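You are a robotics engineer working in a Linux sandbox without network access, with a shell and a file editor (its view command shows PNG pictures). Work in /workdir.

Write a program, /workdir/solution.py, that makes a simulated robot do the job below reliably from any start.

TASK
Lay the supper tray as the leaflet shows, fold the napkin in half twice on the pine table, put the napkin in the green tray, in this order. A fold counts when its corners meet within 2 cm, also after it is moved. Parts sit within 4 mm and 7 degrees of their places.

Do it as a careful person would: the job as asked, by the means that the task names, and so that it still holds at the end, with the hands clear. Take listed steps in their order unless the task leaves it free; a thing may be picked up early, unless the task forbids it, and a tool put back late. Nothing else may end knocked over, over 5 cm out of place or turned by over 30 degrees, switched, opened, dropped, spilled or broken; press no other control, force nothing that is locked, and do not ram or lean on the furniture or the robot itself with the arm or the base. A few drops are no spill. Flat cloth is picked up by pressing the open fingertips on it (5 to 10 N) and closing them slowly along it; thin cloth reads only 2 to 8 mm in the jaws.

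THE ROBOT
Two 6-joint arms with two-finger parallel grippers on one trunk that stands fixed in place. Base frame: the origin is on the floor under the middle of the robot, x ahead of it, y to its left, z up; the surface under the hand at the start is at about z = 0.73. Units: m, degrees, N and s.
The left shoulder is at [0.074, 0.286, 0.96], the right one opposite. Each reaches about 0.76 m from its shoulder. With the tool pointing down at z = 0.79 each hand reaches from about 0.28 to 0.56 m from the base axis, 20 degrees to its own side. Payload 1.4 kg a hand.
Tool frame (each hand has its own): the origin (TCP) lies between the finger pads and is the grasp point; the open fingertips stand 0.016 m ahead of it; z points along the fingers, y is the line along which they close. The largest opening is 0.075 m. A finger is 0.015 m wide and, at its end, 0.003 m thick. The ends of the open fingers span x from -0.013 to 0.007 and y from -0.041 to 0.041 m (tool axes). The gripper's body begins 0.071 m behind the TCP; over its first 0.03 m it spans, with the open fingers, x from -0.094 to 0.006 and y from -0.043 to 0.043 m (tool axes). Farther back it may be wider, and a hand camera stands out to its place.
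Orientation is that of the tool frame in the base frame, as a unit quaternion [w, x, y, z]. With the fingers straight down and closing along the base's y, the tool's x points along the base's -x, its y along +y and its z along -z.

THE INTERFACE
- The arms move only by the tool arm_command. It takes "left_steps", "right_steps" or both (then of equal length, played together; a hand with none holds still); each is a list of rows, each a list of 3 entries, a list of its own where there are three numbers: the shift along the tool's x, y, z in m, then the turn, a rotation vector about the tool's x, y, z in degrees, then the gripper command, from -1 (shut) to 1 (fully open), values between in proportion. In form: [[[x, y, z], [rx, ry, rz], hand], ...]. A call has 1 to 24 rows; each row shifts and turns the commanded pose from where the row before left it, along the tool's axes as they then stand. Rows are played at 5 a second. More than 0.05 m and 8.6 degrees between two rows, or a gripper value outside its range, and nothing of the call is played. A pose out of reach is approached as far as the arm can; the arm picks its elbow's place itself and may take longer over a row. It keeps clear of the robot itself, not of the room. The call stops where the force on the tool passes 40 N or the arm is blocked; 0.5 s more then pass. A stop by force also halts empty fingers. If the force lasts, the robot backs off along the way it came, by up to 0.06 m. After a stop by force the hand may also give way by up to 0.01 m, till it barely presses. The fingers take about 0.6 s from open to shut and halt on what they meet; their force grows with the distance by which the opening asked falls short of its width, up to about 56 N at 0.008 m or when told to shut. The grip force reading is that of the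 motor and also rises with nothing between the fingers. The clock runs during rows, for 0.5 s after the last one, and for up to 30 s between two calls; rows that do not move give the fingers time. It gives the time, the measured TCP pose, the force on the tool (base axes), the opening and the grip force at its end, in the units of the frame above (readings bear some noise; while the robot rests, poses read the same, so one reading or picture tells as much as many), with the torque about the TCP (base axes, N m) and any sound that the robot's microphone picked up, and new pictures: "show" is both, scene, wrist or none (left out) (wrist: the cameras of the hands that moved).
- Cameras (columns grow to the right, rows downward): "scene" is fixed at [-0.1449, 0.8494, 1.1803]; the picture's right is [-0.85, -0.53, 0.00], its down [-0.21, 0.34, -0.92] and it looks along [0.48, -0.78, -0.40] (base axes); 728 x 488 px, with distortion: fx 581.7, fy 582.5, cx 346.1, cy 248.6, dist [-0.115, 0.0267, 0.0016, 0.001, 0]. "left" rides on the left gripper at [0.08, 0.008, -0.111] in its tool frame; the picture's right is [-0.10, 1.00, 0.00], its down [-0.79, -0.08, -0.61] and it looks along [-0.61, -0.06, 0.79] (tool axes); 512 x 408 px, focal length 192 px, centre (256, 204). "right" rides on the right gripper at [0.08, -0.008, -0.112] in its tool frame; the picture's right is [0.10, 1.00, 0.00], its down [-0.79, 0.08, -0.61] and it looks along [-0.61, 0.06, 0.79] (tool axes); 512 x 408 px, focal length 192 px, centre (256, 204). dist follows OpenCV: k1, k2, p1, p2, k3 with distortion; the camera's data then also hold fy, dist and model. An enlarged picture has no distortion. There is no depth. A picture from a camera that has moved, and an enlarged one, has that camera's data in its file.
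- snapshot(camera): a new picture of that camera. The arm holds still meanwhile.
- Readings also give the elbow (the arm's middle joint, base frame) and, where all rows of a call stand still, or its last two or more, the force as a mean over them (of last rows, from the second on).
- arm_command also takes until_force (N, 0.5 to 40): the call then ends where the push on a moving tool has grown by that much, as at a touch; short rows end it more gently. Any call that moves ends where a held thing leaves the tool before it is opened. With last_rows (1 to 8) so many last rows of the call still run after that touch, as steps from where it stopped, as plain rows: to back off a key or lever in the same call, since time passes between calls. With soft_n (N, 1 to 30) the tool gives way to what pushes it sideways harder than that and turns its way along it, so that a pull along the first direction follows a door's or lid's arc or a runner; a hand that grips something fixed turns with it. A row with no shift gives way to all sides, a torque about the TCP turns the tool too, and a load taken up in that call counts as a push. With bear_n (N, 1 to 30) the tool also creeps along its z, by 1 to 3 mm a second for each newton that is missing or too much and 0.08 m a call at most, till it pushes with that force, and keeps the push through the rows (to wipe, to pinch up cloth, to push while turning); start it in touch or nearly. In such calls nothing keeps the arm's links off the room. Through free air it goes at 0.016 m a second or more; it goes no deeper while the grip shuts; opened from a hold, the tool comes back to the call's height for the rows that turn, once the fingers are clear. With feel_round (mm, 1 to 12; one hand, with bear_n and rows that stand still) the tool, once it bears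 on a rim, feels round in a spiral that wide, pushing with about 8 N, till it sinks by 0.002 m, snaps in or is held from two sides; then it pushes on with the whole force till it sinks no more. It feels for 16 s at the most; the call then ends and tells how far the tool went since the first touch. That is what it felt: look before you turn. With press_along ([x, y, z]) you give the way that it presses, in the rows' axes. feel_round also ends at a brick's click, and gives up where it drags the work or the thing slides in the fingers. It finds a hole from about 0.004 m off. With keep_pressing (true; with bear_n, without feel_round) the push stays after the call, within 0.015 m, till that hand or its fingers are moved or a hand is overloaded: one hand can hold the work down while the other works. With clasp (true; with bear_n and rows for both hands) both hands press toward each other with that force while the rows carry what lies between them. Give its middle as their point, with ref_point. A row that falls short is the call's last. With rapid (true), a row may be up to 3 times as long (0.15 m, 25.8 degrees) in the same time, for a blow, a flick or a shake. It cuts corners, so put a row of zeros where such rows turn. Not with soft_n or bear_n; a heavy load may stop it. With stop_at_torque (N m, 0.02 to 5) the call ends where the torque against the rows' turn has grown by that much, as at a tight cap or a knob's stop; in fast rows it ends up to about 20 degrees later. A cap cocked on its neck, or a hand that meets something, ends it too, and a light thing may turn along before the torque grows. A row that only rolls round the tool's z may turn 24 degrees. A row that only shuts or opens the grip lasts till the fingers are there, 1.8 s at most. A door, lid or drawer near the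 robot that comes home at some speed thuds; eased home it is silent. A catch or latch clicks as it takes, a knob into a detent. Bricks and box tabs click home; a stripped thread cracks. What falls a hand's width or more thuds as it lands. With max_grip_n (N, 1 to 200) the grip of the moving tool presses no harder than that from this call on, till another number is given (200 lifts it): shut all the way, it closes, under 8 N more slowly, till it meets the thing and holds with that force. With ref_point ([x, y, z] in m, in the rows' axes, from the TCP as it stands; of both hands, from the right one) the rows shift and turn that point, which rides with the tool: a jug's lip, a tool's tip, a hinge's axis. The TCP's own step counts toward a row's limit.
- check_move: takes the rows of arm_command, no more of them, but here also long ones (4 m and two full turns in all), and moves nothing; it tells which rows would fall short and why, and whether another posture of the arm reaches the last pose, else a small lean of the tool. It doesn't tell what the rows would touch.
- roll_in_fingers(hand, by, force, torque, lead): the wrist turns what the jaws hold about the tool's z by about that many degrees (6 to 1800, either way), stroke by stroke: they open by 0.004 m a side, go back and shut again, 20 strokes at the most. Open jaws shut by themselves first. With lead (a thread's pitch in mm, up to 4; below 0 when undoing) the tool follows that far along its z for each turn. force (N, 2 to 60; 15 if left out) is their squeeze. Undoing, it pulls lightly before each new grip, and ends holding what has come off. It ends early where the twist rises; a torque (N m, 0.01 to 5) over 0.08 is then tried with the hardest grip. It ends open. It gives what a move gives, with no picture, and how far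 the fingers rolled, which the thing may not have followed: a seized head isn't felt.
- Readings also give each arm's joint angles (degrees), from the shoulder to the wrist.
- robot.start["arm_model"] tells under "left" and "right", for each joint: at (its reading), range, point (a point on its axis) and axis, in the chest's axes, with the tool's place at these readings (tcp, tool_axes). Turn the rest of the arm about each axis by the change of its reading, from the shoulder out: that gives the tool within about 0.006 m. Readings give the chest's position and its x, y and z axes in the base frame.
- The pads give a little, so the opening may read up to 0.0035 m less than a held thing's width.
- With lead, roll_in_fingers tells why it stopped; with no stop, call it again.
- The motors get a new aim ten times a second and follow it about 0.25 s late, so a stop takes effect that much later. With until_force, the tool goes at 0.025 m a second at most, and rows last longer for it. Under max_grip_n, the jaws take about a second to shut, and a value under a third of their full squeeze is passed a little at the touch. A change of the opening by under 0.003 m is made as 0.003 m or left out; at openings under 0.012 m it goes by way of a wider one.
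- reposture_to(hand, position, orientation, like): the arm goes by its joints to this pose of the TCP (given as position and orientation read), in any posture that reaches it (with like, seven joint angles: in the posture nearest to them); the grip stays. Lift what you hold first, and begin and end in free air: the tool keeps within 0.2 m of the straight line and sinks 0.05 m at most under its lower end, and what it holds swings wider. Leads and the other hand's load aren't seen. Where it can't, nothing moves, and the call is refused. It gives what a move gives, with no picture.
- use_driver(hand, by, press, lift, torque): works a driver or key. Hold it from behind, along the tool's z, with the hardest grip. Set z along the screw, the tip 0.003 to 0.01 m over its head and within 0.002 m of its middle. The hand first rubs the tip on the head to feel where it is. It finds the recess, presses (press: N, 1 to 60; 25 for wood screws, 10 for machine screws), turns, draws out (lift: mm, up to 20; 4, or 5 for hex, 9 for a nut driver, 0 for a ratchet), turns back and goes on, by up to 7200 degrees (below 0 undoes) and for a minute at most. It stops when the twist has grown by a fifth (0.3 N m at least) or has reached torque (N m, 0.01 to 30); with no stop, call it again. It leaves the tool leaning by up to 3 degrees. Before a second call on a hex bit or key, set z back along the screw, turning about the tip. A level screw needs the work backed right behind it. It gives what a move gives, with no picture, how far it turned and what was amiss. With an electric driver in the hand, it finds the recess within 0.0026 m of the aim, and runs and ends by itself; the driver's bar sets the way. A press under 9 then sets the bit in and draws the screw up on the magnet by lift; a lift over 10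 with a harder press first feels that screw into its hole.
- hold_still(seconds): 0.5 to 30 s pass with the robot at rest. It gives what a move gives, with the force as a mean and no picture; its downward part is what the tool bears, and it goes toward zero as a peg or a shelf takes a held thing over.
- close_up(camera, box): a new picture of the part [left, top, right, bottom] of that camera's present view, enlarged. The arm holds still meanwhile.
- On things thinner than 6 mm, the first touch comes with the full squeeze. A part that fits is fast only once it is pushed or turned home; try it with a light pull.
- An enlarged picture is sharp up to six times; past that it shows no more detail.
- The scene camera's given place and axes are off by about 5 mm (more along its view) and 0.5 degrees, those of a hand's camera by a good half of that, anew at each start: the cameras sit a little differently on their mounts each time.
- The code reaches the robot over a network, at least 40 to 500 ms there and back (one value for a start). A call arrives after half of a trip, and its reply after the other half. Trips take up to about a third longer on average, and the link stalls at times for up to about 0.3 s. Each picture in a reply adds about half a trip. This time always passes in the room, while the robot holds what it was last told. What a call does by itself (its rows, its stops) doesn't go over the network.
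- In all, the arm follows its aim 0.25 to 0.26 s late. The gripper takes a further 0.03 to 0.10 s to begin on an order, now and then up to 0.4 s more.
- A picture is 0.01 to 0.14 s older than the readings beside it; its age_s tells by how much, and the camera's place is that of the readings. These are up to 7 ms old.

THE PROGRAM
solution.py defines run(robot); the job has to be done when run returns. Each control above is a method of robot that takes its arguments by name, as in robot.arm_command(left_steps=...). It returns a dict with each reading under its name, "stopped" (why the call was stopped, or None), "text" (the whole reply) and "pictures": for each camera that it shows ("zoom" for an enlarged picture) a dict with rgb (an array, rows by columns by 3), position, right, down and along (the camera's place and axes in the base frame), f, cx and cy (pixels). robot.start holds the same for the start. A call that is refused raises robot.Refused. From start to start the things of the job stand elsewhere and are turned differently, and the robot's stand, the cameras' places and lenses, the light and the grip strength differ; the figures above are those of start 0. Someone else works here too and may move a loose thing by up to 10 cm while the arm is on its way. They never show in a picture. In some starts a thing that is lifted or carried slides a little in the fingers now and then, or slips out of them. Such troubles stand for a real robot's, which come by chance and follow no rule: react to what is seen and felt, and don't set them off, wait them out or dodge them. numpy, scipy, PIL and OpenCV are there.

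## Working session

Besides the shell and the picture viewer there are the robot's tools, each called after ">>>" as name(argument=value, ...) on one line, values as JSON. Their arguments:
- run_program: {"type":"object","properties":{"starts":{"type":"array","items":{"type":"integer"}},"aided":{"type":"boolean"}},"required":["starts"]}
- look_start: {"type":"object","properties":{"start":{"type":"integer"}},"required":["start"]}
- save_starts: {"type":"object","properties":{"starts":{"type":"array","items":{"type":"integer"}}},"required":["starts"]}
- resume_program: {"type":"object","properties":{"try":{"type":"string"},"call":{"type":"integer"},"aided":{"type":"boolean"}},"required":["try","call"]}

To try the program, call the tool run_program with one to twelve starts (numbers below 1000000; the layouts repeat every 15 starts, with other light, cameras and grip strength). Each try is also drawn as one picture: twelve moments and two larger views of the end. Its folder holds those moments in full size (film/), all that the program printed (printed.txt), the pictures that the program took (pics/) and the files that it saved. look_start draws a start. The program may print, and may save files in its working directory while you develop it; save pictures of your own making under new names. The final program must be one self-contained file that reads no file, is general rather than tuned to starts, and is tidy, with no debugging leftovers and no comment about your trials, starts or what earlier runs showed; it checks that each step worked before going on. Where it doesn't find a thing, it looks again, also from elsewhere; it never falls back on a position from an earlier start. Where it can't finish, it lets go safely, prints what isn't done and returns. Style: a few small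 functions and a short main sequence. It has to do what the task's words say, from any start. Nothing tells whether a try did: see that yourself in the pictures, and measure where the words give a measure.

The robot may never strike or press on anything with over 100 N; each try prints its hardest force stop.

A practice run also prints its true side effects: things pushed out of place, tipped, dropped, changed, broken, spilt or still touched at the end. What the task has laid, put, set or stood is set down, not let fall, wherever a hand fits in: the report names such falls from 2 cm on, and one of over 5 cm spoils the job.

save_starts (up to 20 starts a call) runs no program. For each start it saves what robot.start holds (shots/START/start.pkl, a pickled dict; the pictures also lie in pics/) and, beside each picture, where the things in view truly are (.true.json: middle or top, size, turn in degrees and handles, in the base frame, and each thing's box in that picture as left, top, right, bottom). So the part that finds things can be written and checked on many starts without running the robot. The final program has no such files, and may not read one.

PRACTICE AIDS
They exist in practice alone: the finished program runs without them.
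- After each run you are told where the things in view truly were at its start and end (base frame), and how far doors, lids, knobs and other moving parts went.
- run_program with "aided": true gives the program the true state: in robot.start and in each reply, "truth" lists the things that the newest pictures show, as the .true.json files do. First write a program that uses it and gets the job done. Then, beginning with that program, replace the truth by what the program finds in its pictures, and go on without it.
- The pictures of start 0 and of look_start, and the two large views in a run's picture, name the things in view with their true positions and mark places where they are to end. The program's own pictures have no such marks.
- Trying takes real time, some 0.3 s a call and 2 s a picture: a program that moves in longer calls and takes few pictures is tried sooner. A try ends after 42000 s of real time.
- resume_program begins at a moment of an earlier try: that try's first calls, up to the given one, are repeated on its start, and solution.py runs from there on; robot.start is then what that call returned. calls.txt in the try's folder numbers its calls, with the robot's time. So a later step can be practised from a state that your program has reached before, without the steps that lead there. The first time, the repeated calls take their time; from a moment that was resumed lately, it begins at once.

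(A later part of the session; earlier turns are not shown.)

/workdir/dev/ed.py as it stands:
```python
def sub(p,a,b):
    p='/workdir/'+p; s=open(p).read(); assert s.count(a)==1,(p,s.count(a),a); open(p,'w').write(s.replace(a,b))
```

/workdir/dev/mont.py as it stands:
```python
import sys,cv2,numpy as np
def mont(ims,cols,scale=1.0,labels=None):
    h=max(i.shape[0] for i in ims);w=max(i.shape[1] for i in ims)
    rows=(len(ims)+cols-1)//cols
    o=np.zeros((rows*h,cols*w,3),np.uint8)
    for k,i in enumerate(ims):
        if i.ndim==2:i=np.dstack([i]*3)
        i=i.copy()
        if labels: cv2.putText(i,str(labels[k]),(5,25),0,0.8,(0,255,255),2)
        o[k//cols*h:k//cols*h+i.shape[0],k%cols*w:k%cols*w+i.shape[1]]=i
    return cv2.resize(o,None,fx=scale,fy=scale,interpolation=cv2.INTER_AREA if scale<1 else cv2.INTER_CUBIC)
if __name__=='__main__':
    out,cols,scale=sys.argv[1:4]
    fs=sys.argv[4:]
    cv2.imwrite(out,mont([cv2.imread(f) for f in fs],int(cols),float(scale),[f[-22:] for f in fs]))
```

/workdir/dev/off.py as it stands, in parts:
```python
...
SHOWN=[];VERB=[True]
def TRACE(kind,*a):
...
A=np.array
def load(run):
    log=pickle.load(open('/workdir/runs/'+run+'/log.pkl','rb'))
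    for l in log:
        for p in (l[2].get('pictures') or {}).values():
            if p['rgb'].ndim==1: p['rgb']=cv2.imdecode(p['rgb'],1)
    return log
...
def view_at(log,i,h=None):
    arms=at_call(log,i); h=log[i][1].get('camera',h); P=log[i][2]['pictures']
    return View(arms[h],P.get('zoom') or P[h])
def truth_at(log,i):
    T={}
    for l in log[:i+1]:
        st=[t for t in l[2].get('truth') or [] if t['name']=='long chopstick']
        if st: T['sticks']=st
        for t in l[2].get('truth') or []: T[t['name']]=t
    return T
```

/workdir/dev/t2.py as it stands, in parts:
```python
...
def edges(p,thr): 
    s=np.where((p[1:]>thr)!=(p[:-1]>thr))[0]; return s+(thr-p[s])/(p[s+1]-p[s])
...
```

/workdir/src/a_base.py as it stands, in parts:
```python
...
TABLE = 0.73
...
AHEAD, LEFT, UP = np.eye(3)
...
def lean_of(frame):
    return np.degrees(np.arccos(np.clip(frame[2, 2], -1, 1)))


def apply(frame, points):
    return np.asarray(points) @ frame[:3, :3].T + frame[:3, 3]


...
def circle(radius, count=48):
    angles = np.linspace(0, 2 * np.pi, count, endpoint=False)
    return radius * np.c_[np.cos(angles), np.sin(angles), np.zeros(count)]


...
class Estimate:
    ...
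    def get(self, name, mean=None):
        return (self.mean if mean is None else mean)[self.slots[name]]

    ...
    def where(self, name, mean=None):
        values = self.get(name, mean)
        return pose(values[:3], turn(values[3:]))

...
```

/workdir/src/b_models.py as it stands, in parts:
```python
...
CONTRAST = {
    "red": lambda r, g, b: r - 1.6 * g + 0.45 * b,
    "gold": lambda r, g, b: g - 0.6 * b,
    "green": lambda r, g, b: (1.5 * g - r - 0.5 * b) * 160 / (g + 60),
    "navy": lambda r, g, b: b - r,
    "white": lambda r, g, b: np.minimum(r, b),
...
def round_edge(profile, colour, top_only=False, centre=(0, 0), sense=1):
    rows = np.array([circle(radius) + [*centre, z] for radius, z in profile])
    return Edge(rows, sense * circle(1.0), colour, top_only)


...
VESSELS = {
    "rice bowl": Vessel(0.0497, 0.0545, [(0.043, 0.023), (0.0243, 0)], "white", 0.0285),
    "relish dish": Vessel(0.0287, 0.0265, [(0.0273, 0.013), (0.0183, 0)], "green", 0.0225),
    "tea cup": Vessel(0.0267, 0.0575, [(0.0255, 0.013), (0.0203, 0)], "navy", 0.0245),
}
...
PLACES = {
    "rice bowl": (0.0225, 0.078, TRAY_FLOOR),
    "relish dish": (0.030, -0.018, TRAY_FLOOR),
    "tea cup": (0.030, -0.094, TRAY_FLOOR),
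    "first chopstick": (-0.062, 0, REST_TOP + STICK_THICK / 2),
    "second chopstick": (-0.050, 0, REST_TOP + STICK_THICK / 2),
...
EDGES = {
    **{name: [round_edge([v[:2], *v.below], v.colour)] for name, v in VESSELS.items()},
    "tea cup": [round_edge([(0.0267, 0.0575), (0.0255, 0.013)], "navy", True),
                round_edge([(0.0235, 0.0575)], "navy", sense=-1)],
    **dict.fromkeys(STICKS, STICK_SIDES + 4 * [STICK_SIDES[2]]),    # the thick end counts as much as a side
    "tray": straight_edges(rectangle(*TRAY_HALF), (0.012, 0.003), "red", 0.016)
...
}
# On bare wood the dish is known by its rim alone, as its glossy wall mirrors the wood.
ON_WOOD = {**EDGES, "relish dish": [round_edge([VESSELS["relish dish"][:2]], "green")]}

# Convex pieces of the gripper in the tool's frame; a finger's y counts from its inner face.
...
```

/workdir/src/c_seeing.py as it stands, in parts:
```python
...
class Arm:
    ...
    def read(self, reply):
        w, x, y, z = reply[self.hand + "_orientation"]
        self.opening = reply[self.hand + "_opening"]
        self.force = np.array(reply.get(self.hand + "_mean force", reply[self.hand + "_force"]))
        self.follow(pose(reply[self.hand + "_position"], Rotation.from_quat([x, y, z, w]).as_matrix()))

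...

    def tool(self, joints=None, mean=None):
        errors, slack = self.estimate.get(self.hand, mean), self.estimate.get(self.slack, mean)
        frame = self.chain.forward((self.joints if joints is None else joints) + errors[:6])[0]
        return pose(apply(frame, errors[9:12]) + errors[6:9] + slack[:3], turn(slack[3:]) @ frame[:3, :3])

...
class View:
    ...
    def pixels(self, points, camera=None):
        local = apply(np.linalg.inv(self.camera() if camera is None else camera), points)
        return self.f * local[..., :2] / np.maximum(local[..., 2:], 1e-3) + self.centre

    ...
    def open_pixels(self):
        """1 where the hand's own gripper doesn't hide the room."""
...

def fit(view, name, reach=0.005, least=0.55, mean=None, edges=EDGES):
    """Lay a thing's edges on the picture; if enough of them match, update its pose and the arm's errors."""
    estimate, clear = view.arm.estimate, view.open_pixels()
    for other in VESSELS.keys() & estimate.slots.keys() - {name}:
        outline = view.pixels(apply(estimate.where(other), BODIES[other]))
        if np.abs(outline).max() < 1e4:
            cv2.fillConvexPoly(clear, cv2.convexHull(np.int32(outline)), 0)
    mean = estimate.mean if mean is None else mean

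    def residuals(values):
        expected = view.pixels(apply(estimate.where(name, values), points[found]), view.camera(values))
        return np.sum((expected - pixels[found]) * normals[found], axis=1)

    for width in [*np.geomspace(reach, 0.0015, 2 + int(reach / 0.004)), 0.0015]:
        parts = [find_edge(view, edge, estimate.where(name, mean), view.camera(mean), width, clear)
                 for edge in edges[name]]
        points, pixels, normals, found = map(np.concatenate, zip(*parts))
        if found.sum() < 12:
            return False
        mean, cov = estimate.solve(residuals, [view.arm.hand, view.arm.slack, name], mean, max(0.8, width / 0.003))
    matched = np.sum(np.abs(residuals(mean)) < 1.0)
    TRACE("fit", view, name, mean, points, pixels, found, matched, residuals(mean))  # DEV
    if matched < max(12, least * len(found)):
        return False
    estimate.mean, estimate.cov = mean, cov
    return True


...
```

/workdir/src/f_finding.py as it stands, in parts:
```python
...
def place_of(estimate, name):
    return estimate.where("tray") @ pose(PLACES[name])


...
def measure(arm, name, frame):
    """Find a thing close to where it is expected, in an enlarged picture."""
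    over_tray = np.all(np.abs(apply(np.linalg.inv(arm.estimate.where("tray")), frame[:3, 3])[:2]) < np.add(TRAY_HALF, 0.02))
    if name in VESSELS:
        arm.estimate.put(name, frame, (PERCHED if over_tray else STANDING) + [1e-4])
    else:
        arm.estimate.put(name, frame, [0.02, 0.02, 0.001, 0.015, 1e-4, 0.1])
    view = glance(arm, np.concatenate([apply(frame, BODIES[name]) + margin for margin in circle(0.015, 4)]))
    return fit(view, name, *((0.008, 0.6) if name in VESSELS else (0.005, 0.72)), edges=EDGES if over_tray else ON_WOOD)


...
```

View /workdir/dev/m1.jpg

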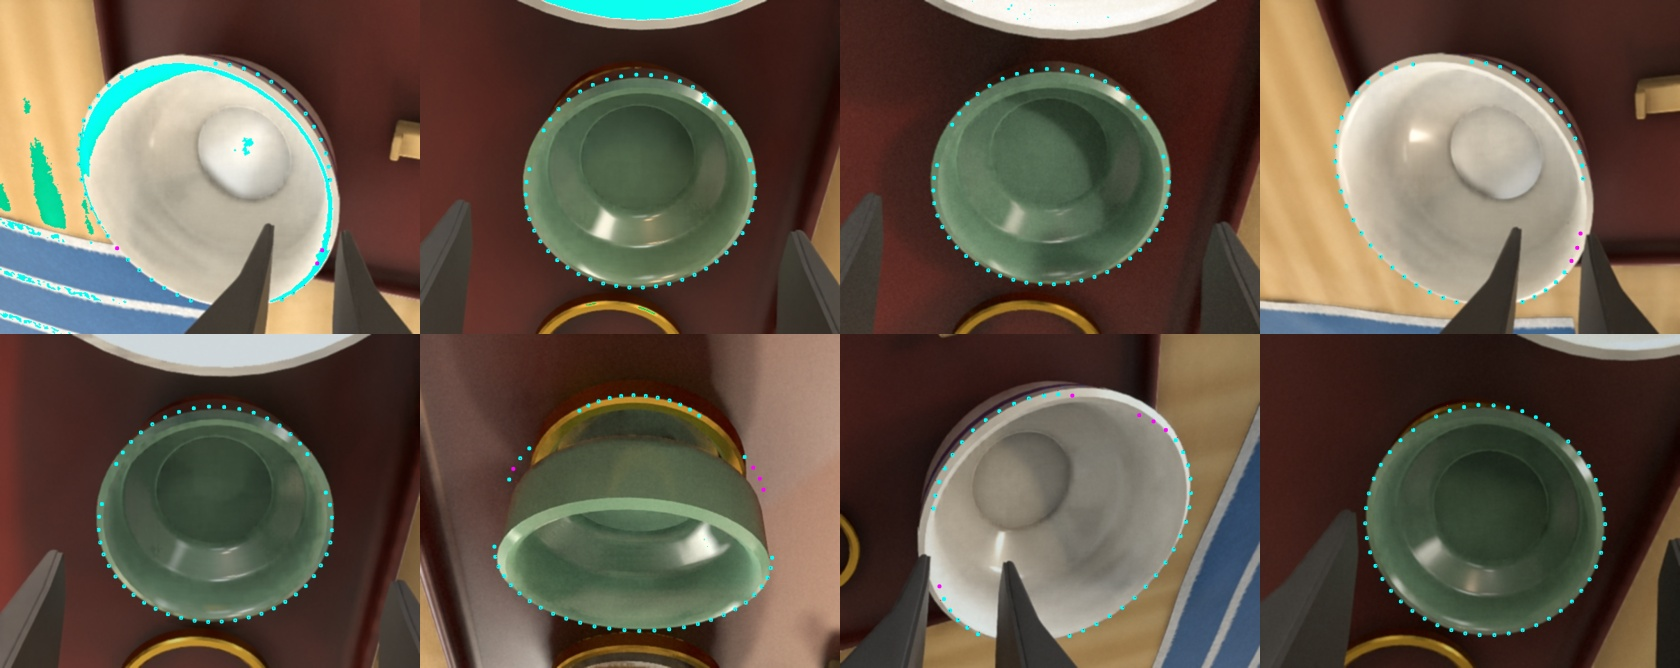

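```bash
cd /workdir/dev && sed -i 's/np.uint8(view.rgb\[...,::-1\])/np.uint8(np.clip(view.rgb[...,::-1],0,255))/' off.py && cat > t30.py <<'E'
from off import *
import off
VERB[0]=False
cases=pickle.load(open('/tmp/placed.pkl','rb'))
off.CONTRAST['celadon']=lambda r,g,b: 1.6*g-r
for col in('green','celadon'):
  E={**EDGES,'rice bowl':[round_edge([VESSELS['rice bowl'][:2]],'white')],'relish dish':[round_edge([VESSELS['relish dish'][:2]],col)]}
  R={}
  for run,n,name,o,t,log,tt,tr in cases:
    if col!='green' and 'dish' not in name: continue
    v=view_at(log,1); e=v.arm.estimate; ok=fit(v,name,.008,.6,edges=E)
    f=np.linalg.inv(place_of(e,name))@e.where(name); h=VESSELS[name].height
    true=A(tt['centre'])-[*tr['centre'][:2],TABLE]-PLACES[name]-UP*h/2
    r=np.r_[(apply(f,(0,0,h/2))-UP*h/2-true)*1e3,lean_of(f),TRACE.last[3]/TRACE.last[1]]
    if tt.get('tilt') or not ok or r[3]>3: print(col,run,n,name,ok,'foot',(f[:3,3]*1e3).round(1),'err',r.round(1),'true tilt',tt.get('tilt'),(true*1e3).round())
    if not tt.get('tilt'): R.setdefault(name,[]).append(np.r_[r,true*1e3])
  for k,r in R.items(): print('  ',k,len(r),np.mean(r,0).round(2),np.std(r,0).round(2))
E
python3 t30.py
```

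```text
green 027_start30 101 relish dish True foot [ 0.4 -6.7  1. ] err [ 0.3 -3.9 -1.8  1.1  0.7] true tilt 11 [-0. -3.  3.]
green 027_start35 44 rice bowl True foot [5.4 8.9 3.3] err [-0.5 -0.5 -2.  11.9  1. ] true tilt 12 [2. 5. 5.]
green 027_start35 104 relish dish True foot [-3.3 -1.5 -4.1] err [ 1.8  1.  -8.9  2.3  0.7] true tilt 15 [-5. -3.  5.]
green 027_start35 134 relish dish True foot [ 5.  -0.5  3.8] err [-1.4  0.  -0.1 10.5  0.9] true tilt 13 [ 4. -0.  4.]
green 027_start35 194 tea cup True foot [ 4.3 -0.1 -0.3] err [ 2.1 -1.5 -2.7  6.9  1. ] true tilt 7 [-1. -0.  2.]
green 027_start39 71 relish dish True foot [-3.9 -4.2 -1.4] err [-2.5 -3.  -4.2  3.8  0.6] true tilt 10 [-1. -2.  3.]
   rice bowl 35 [-0.84 -0.27 -0.53  0.55  0.99  0.07  0.34 -0.25] [0.71 0.56 0.31 0.25 0.02 0.84 0.67 0.  ]
   relish dish 31 [-0.11  1.17  0.23  0.38  0.99  0.06  0.74 -0.25] [0.47 1.   0.35 0.18 0.04 0.95 1.22 0.  ]
   tea cup 15 [ 0.12 -0.85 -0.91  0.86  0.99 -0.53  0.33  0.25] [0.68 0.79 0.91 0.42 0.01 0.96 0.87 0.  ]
celadon 027_start30 101 relish dish True foot [ 0.8 -4.7  1.5] err [ 0.5  0.6 -1.4  9.8  1. ] true tilt 11 [-0. -3.  3.]
celadon 027_start35 104 relish dish True foot [-3.3 -5.2 -3.1] err [ 1.5 -1.8 -7.9  1.8  0.7] true tilt 15 [-5. -3.  5.]
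celadon 027_start35 134 relish dish True foot [ 5.2 -0.8  3. ] err [-1.2 -0.3 -1.  10.6  1. ] true tilt 13 [ 4. -0.  4.]
celadon 027_start39 71 relish dish True foot [-1.5 -4.4  1.2] err [-0.  -0.4 -1.7  8.9  1. ] true tilt 10 [-1. -2.  3.]
   relish dish 31 [-0.02  0.84 -0.54  0.4   1.    0.06  0.74 -0.25] [0.41 0.86 0.24 0.14 0.   0.95 1.22 0.  ]
```

```bash
cd /workdir/dev && cat > t31.py <<'E'
from off import *
import re
out=[]
for d in sorted(sum([glob.glob('/workdir/runs/%s*'%r) for r in sys.argv[1:]],[])):
    log=load(d.split('/')[-1]); L=open(d+'/out.txt').read().split('\n')
    for a,b in zip(L,L[1:]):
        m=re.match(r'#(\d+) close_up',a); k=re.match(r'\s+fit r (\w+ \w+) \d',b)
        if m and k:
            n=int(m[1]); T=truth_at(log,n)
            if 'supper tray' in T: out.append((d.split('/')[-1],n,k[1],[log[0],log[n]],T))
pickle.dump(out,open('/tmp/meas.pkl','wb')); print(len(out))
E
python3 t31.py 012 027; cat > t32.py <<'E'
from off import *
import off
VERB[0]=False
cases=pickle.load(open('/tmp/meas.pkl','rb'))
off.CONTRAST['celadon']=lambda r,g,b: 1.6*g-r
R={}
for col in('green','celadon'):
  E={**EDGES,'rice bowl':[round_edge([VESSELS['rice bowl'][:2]],'white')],'relish dish':[round_edge([VESSELS['relish dish'][:2]],col)]}
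  for run,n,name,log,T in cases:
    if name not in VESSELS or col!='green' and 'dish' not in name: continue
    v=view_at(log,1); e=v.arm.estimate; ok=fit(v,name,.008,.6,edges=E); tt=T[name]
    f=np.linalg.inv(e.where('tray'))@e.where(name); h=VESSELS[name].height
    true=A(tt['centre'])-[*T['supper tray']['centre'][:2],TABLE]
    st='held' if v.arm.asked<.001 else 'tray' if true[0]<.085 else 'wood'
    r=np.r_[(apply(f,(0,0,h/2))-true)*1e3,lean_of(f)-tt.get('tilt',0),TRACE.last[3]/TRACE.last[1]]
    if ok and (r[4]<.8 or st=='held' and np.hypot(*r[:2])>2.5) or not ok and np.hypot(*r[:2])<15: print(col,run,n,name,st,ok,r.round(2))
    if ok: R.setdefault((name,col,st),[]).append(r)
for k,r in sorted(R.items()): print('  ',k,len(r),np.median(r,0).round(2),np.std(r,0).round(2))
E
python3 t32.py
```

```text
593
green 012_start45 10 relish dish wood True [-1.87 -0.18  0.38  0.25  0.75]
green 012_start45 69 rice bowl held True [-1.23  1.12 -1.45  0.11  0.75]
green 012_start45 88 relish dish wood True [-1.44 -3.31  0.45  0.11  0.79]
green 012_start45 90 relish dish wood True [-1.55 -3.38  0.41  0.12  0.77]
green 012_start45 99 relish dish held False [-0.13 -1.17 -4.55 -0.07  0.77]
green 012_start45 103 relish dish held False [ 0.24  3.8  -4.37 -0.92  0.77]
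green 012_start46 61 relish dish held True [-1.37  3.71 -3.77  8.5   0.93]
green 012_start46 65 relish dish held True [ 1.75 -4.84 -5.37  0.56  0.72]
green 012_start52 61 relish dish held True [ 0.3   2.49 -1.05  3.01  0.87]
green 012_start52 95 relish dish held True [-0.39  3.22 -0.83  3.99  0.8 ]
green 012_start52 211 relish dish held True [-0.08  2.93 -0.33  3.2   0.93]
green 012_start54 10 relish dish wood True [-1.61  0.41  0.36  0.17  0.71]
green 012_start54 77 relish dish wood True [-0.17 -1.82  0.41  0.25  0.73]
green 012_start54 79 relish dish wood True [-0.62 -1.54  0.35  0.3   0.71]
green 012_start54 88 relish dish held True [ 0.68 -1.5  -1.09  0.91  0.71]
green 012_start54 92 relish dish held True [ 0.08 -2.11 -1.36 -0.5   0.67]
green 012_start56 58 rice bowl held True [ 2.31  2.88 -5.06 -1.91  1.  ]
green 012_start56 88 relish dish held True [-3.25  2.46 -0.86  5.6   0.89]
green 012_start56 92 relish dish held True [-4.21  2.77 -0.43  5.63  1.  ]
green 012_start57 10 relish dish wood True [-1.57 -0.45  0.33  0.16  0.73]
green 012_start57 77 relish dish wood True [ 3.   -1.83  0.49  0.1   0.77]
green 012_start57 79 relish dish wood True [ 3.16 -2.8   0.5   0.04  0.77]
green 012_start57 88 relish dish held True [-2.16  6.86 -0.8   7.03  0.83]
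green 012_start57 92 relish dish held True [-2.13  5.9  -0.86  5.36  0.81]
green 012_start58 10 relish dish wood True [-1.92 -0.01  0.37  0.19  0.77]
green 012_start58 59 relish dish held True [-0.46  3.84  0.14  3.53  0.8 ]
green 012_start58 63 relish dish held True [ 0.36  2.84 -0.4   3.03  0.87]
green 012_start58 93 relish dish held True [ 0.75  0.58 -3.16 -0.75  0.76]
green 027_start30 10 relish dish wood True [-1.56 -0.77  0.3   0.27  0.72]
green 027_start30 88 relish dish held False [-0.41  5.02 -4.52  0.64  0.92]
green 027_start30 92 relish dish held False [-0.81  4.43 -4.38 -0.57  0.92]
green 027_start30 101 relish dish tray True [ 0.28 -3.95 -1.79 -9.91  0.71]
green 027_start31 14 relish dish wood True [-0.67 -2.11  0.44  0.21  0.77]
green 027_start31 50 relish dish wood True [ 0.67 -2.52  0.54  0.04  0.79]
green 027_start31 52 relish dish wood True [ 0.84 -0.79  0.51  0.01  0.79]
green 027_start31 61 relish dish held True [-2.36  6.66 -1.23  7.05  0.9 ]
green 027_start31 65 relish dish held True [-2.27 -0.04 -2.6   3.9   0.61]
green 027_start33 28 rice bowl held True [-2.32 -1.37  0.37  0.85  0.94]
green 027_start35 10 relish dish wood True [-1.75 -0.41  0.35  0.31  0.77]
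green 027_start35 31 rice bowl held True [-11.99  -0.96   7.84   1.33   0.79]
green 027_start35 35 rice bowl held False [ 0.73 -5.15 11.07 -0.8   0.79]
green 027_start35 50 rice bowl tray True [-2.96  2.41  0.5  -5.15  0.68]
green 027_start35 52 rice bowl tray True [-2.92  2.83  0.36 -6.41  0.62]
green 027_start35 61 rice bowl held True [-3.84 -0.56  0.59 -0.59  1.  ]
green 027_start35 91 relish dish held False [-1.73 -3.84 -6.69 -4.35  0.98]
green 027_start35 95 relish dish held False [  7.82  10.15  -7.09 -12.71   0.98]
green 027_start35 104 relish dish tray True [  1.78   0.96  -8.9  -12.66   0.67]
green 027_start35 112 relish dish tray True [-1.09  0.11 -1.11 -3.82  0.73]
green 027_start35 125 relish dish held True [-2.58  0.65 -0.79 -1.24  0.89]
green 027_start35 151 relish dish held True [-0.01  2.97  0.07 -5.07  0.87]
green 027_start35 185 tea cup held False [-0.01 -0.53 -8.04 -0.25  0.52]
green 027_start37 78 relish dish held True [-3.31  2.55 -0.41  5.93  0.93]
green 027_start37 104 tea cup held True [ 4.19 -2.23 -2.49  1.3   0.82]
green 027_start37 108 tea cup held True [ 4.72 -2.27 -2.24 -0.4   0.78]
green 027_start39 47 relish dish wood True [ 0.09 -3.42  0.47  0.27  0.77]
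green 027_start39 58 relish dish held False [-0.   -0.56 -4.15  0.01  0.83]
green 027_start39 62 relish dish held False [ 0.66  2.83 -2.57 -0.84  0.83]
green 027_start39 71 relish dish tray True [-2.54 -3.04 -4.16 -6.15  0.63]
green 027_start40 10 relish dish wood True [-1.09 -0.43  0.43  0.2   0.77]
green 027_start40 78 relish dish wood True [0.19 0.63 0.48 0.05 0.77]
green 027_start40 80 relish dish wood True [-0.2  -0.3   0.51  0.05  0.75]
green 027_start40 89 relish dish held True [ 1.23 -1.74 -1.74  1.39  0.62]
green 027_start40 93 relish dish held False [ 0.5   0.34 -1.68  0.39  0.57]
green 027_start40 119 tea cup held False [-0.45 -0.39 -4.61  0.66  0.54]
green 027_start40 123 tea cup held False [ 0.11 -0.51 -4.61 -0.86  0.53]
green 027_start41 10 relish dish wood True [-1.44  0.24  0.4   0.18  0.75]
green 027_start41 118 rice bowl held True [ 1.62  1.35 -4.6  -2.2   0.78]
green 027_start41 178 rice bowl held True [ 1.67  1.22 -3.93 -2.27  0.72]
green 027_start42 28 rice bowl held True [-3.05 -0.58 -0.79 -1.9   1.  ]
green 027_start42 32 rice bowl held True [-2.26 -1.14 -1.49  1.99  1.  ]
green 027_start42 103 relish dish held True [ 0.68  2.93 -0.81  4.72  0.9 ]
green 027_start42 107 relish dish held True [-0.11  2.63 -1.48  4.41  0.93]
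green 027_start43 10 relish dish wood True [-1.79 -0.41  0.38  0.22  0.79]
green 027_start43 28 rice bowl held True [-2.47 -0.4  -0.39  0.58  0.88]
green 027_start43 89 tea cup held False [ 0.23 -1.15 -4.52 -0.15  0.58]
green 027_start43 93 tea cup held False [ 0.19 -1.78 -4.8   0.02  0.51]
green 027_start44 9 rice bowl wood True [-5.91  2.75  0.21  0.53  0.79]
green 027_start44 10 relish dish wood True [-1.53 -1.08  0.33  0.17  0.68]
green 027_start44 77 relish dish wood True [ 0.13 -0.46  0.34  0.08  0.79]
green 027_start44 79 relish dish wood True [ 0.08 -0.29  0.25  0.12  0.79]
green 027_start44 88 relish dish held True [-3.91  4.76 -0.97  5.77  0.89]
green 027_start44 92 relish dish held True [-3.36  5.38 -0.98  6.58  0.96]
celadon 012_start45 99 relish dish held False [-0.13 -1.17 -4.55 -0.07  0.98]
celadon 012_start45 103 relish dish held False [ 0.24  3.8  -4.37 -0.92  0.98]
celadon 012_start46 61 relish dish held True [-1.36  3.58 -3.83  8.51  0.96]
celadon 012_start54 88 relish dish held True [7.75 1.04 0.76 2.1  0.79]
celadon 012_start54 92 relish dish held True [-3.34  2.19 -0.29  3.09  0.77]
celadon 012_start56 88 relish dish held True [-3.34  2.38 -0.93  5.26  0.89]
celadon 012_start57 88 relish dish held True [-2.17  7.12 -0.78  6.65  0.87]
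celadon 027_start30 88 relish dish held False [-0.41  5.02 -4.52  0.64  0.96]
celadon 027_start30 92 relish dish held False [-0.81  4.43 -4.38 -0.57  0.96]
celadon 027_start35 91 relish dish held True [-3.02 -2.31 -7.37  0.46  0.78]
celadon 027_start35 95 relish dish held True [ 3.78  6.8  -3.11 -4.31  0.87]
celadon 027_start35 104 relish dish tray True [  1.54  -1.82  -7.87 -13.23   0.74]
celadon 027_start35 121 relish dish held True [-1.88  0.62 -1.33 -4.5   0.79]
celadon 027_start37 74 relish dish held True [-1.24 -0.08 -2.12  3.14  0.76]
celadon 027_start39 58 relish dish held False [-0.   -0.56 -4.15  0.01  1.  ]
celadon 027_start39 62 relish dish held False [ 0.66  2.83 -2.57 -0.84  1.  ]
celadon 027_start44 88 relish dish held True [-3.76  4.8  -1.04  5.59  0.93]
   ('relish dish', 'celadon', 'held') 70 [ 0.01  0.37 -2.06 -0.05  1.  ] [1.43 1.55 1.15 2.32 0.06]
   ('relish dish', 'celadon', 'tray') 78 [ 0.08  0.64 -0.76  0.29  1.  ] [0.51 0.76 0.89 1.65 0.03]
   ('relish dish', 'celadon', 'wood') 59 [-0.54 -0.52  0.36  0.14  1.  ] [1.09 1.72 0.08 0.13 0.01]
   ('relish dish', 'green', 'held') 67 [-0.39  1.47 -1.69  4.27  0.9 ] [1.16 1.86 1.13 2.97 0.08]
   ('relish dish', 'green', 'tray') 78 [0.08 1.07 0.06 0.3  1.  ] [0.63 1.04 1.22 2.14 0.08]
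   ('relish dish', 'green', 'wood') 59 [-0.62 -0.46  0.41  0.13  0.83] [1.23 1.7  0.09 0.15 0.09]
   ('rice bowl', 'green', 'held') 75 [-0.92 -0.38 -1.54 -0.18  0.97] [1.67 0.86 1.56 1.08 0.06]
   ('rice bowl', 'green', 'tray') 74 [-0.9  -0.26 -0.82  0.46  1.  ] [0.73 0.77 0.53 1.06 0.06]
   ('rice bowl', 'green', 'wood') 61 [-0.41 -0.65  0.17  0.18  0.98] [1.22 1.16 0.09 0.17 0.04]
   ('tea cup', 'green', 'held') 26 [ 0.4  -0.67 -1.77  0.16  0.98] [1.18 0.79 0.6  0.71 0.06]
   ('tea cup', 'green', 'tray') 18 [-0.03 -0.73 -0.89  0.73  0.99] [0.78 0.75 0.92 0.75 0.01]
   ('tea cup', 'green', 'wood') 51 [-0.08  0.05 -0.21  0.17  1.  ] [0.88 1.21 0.1  0.12 0.02]
```

```bash
cd /workdir/dev && python3 - <<'E'
from ed import sub
sub('src/b_models.py','''    "navy": lambda''','''    "celadon": lambda r, g, b: 1.6 * g - r,
    "navy": lambda''')
sub('src/b_models.py','''    **{name: [round_edge([v[:2], *v.below], v.colour)] for name, v in VESSELS.items()},
''','''    # The vessels are known by their rims alone, as their glossy walls mirror what they stand on.
    "rice bowl": [round_edge([VESSELS["rice bowl"][:2]], "white")],
    "relish dish": [round_edge([VESSELS["relish dish"][:2]], "celadon")],
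''')
sub('src/b_models.py','''# On bare wood the dish is known by its rim alone, as its glossy wall mirrors the wood.
ON_WOOD = {**EDGES, "relish dish": [round_edge([VESSELS["relish dish"][:2]], "green")]}
''','')
sub('src/f_finding.py',', edges=EDGES if over_tray else ON_WOOD)',')')
sub('src/c_seeing.py',', mean=None, edges=EDGES):',', mean=None):')
sub('src/c_seeing.py','for edge in edges[name]]','for edge in EDGES[name]]')
E
cat > t33.py <<'E'
from off import *
VERB[0]=False
cases=pickle.load(open('/tmp/meas.pkl','rb')); want=[w.replace('_','_start') for w in sys.argv[1:]]; ims=[];lab=[]
for run,n,name,log,T in cases:
    if '%s:%d'%(run,n) not in want: continue
    v=view_at(log,1); e=v.arm.estimate; u=v.pixels(apply(e.where(name),np.concatenate([g.rows[0] for g in EDGES[name]]))); SHOWN.clear()
    ok=fit(v,name,*((.008,.6) if name in VESSELS else (.005,.72)))
    im=SHOWN[0] if SHOWN else cv2.resize(np.uint8(np.clip(v.rgb[...,::-1],0,255)),None,fx=2,fy=2)
    im[cv2.resize(v.open_pixels(),im.shape[1::-1])<.5]//=2
    for p in u: cv2.circle(im,tuple(np.int32(p*2+1).tolist()),5,(0,0,255),-1)
    f=min(420/im.shape[1],340/im.shape[0]); ims.append(cv2.resize(im,None,fx=f,fy=f,interpolation=cv2.INTER_AREA)); lab.append('%s:%d %d'%(run[-2:],n,ok))
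cv2.imwrite('m1.jpg',mont(ims,4,1,lab))
E
python3 t33.py 027_30:88 027_39:58 027_35:91 027_44:88 012_57:88 012_54:88 027_35:31 027_35:50 027_40:119 027_43:89 027_37:104 027_41:118
```

```text
(no output)
```

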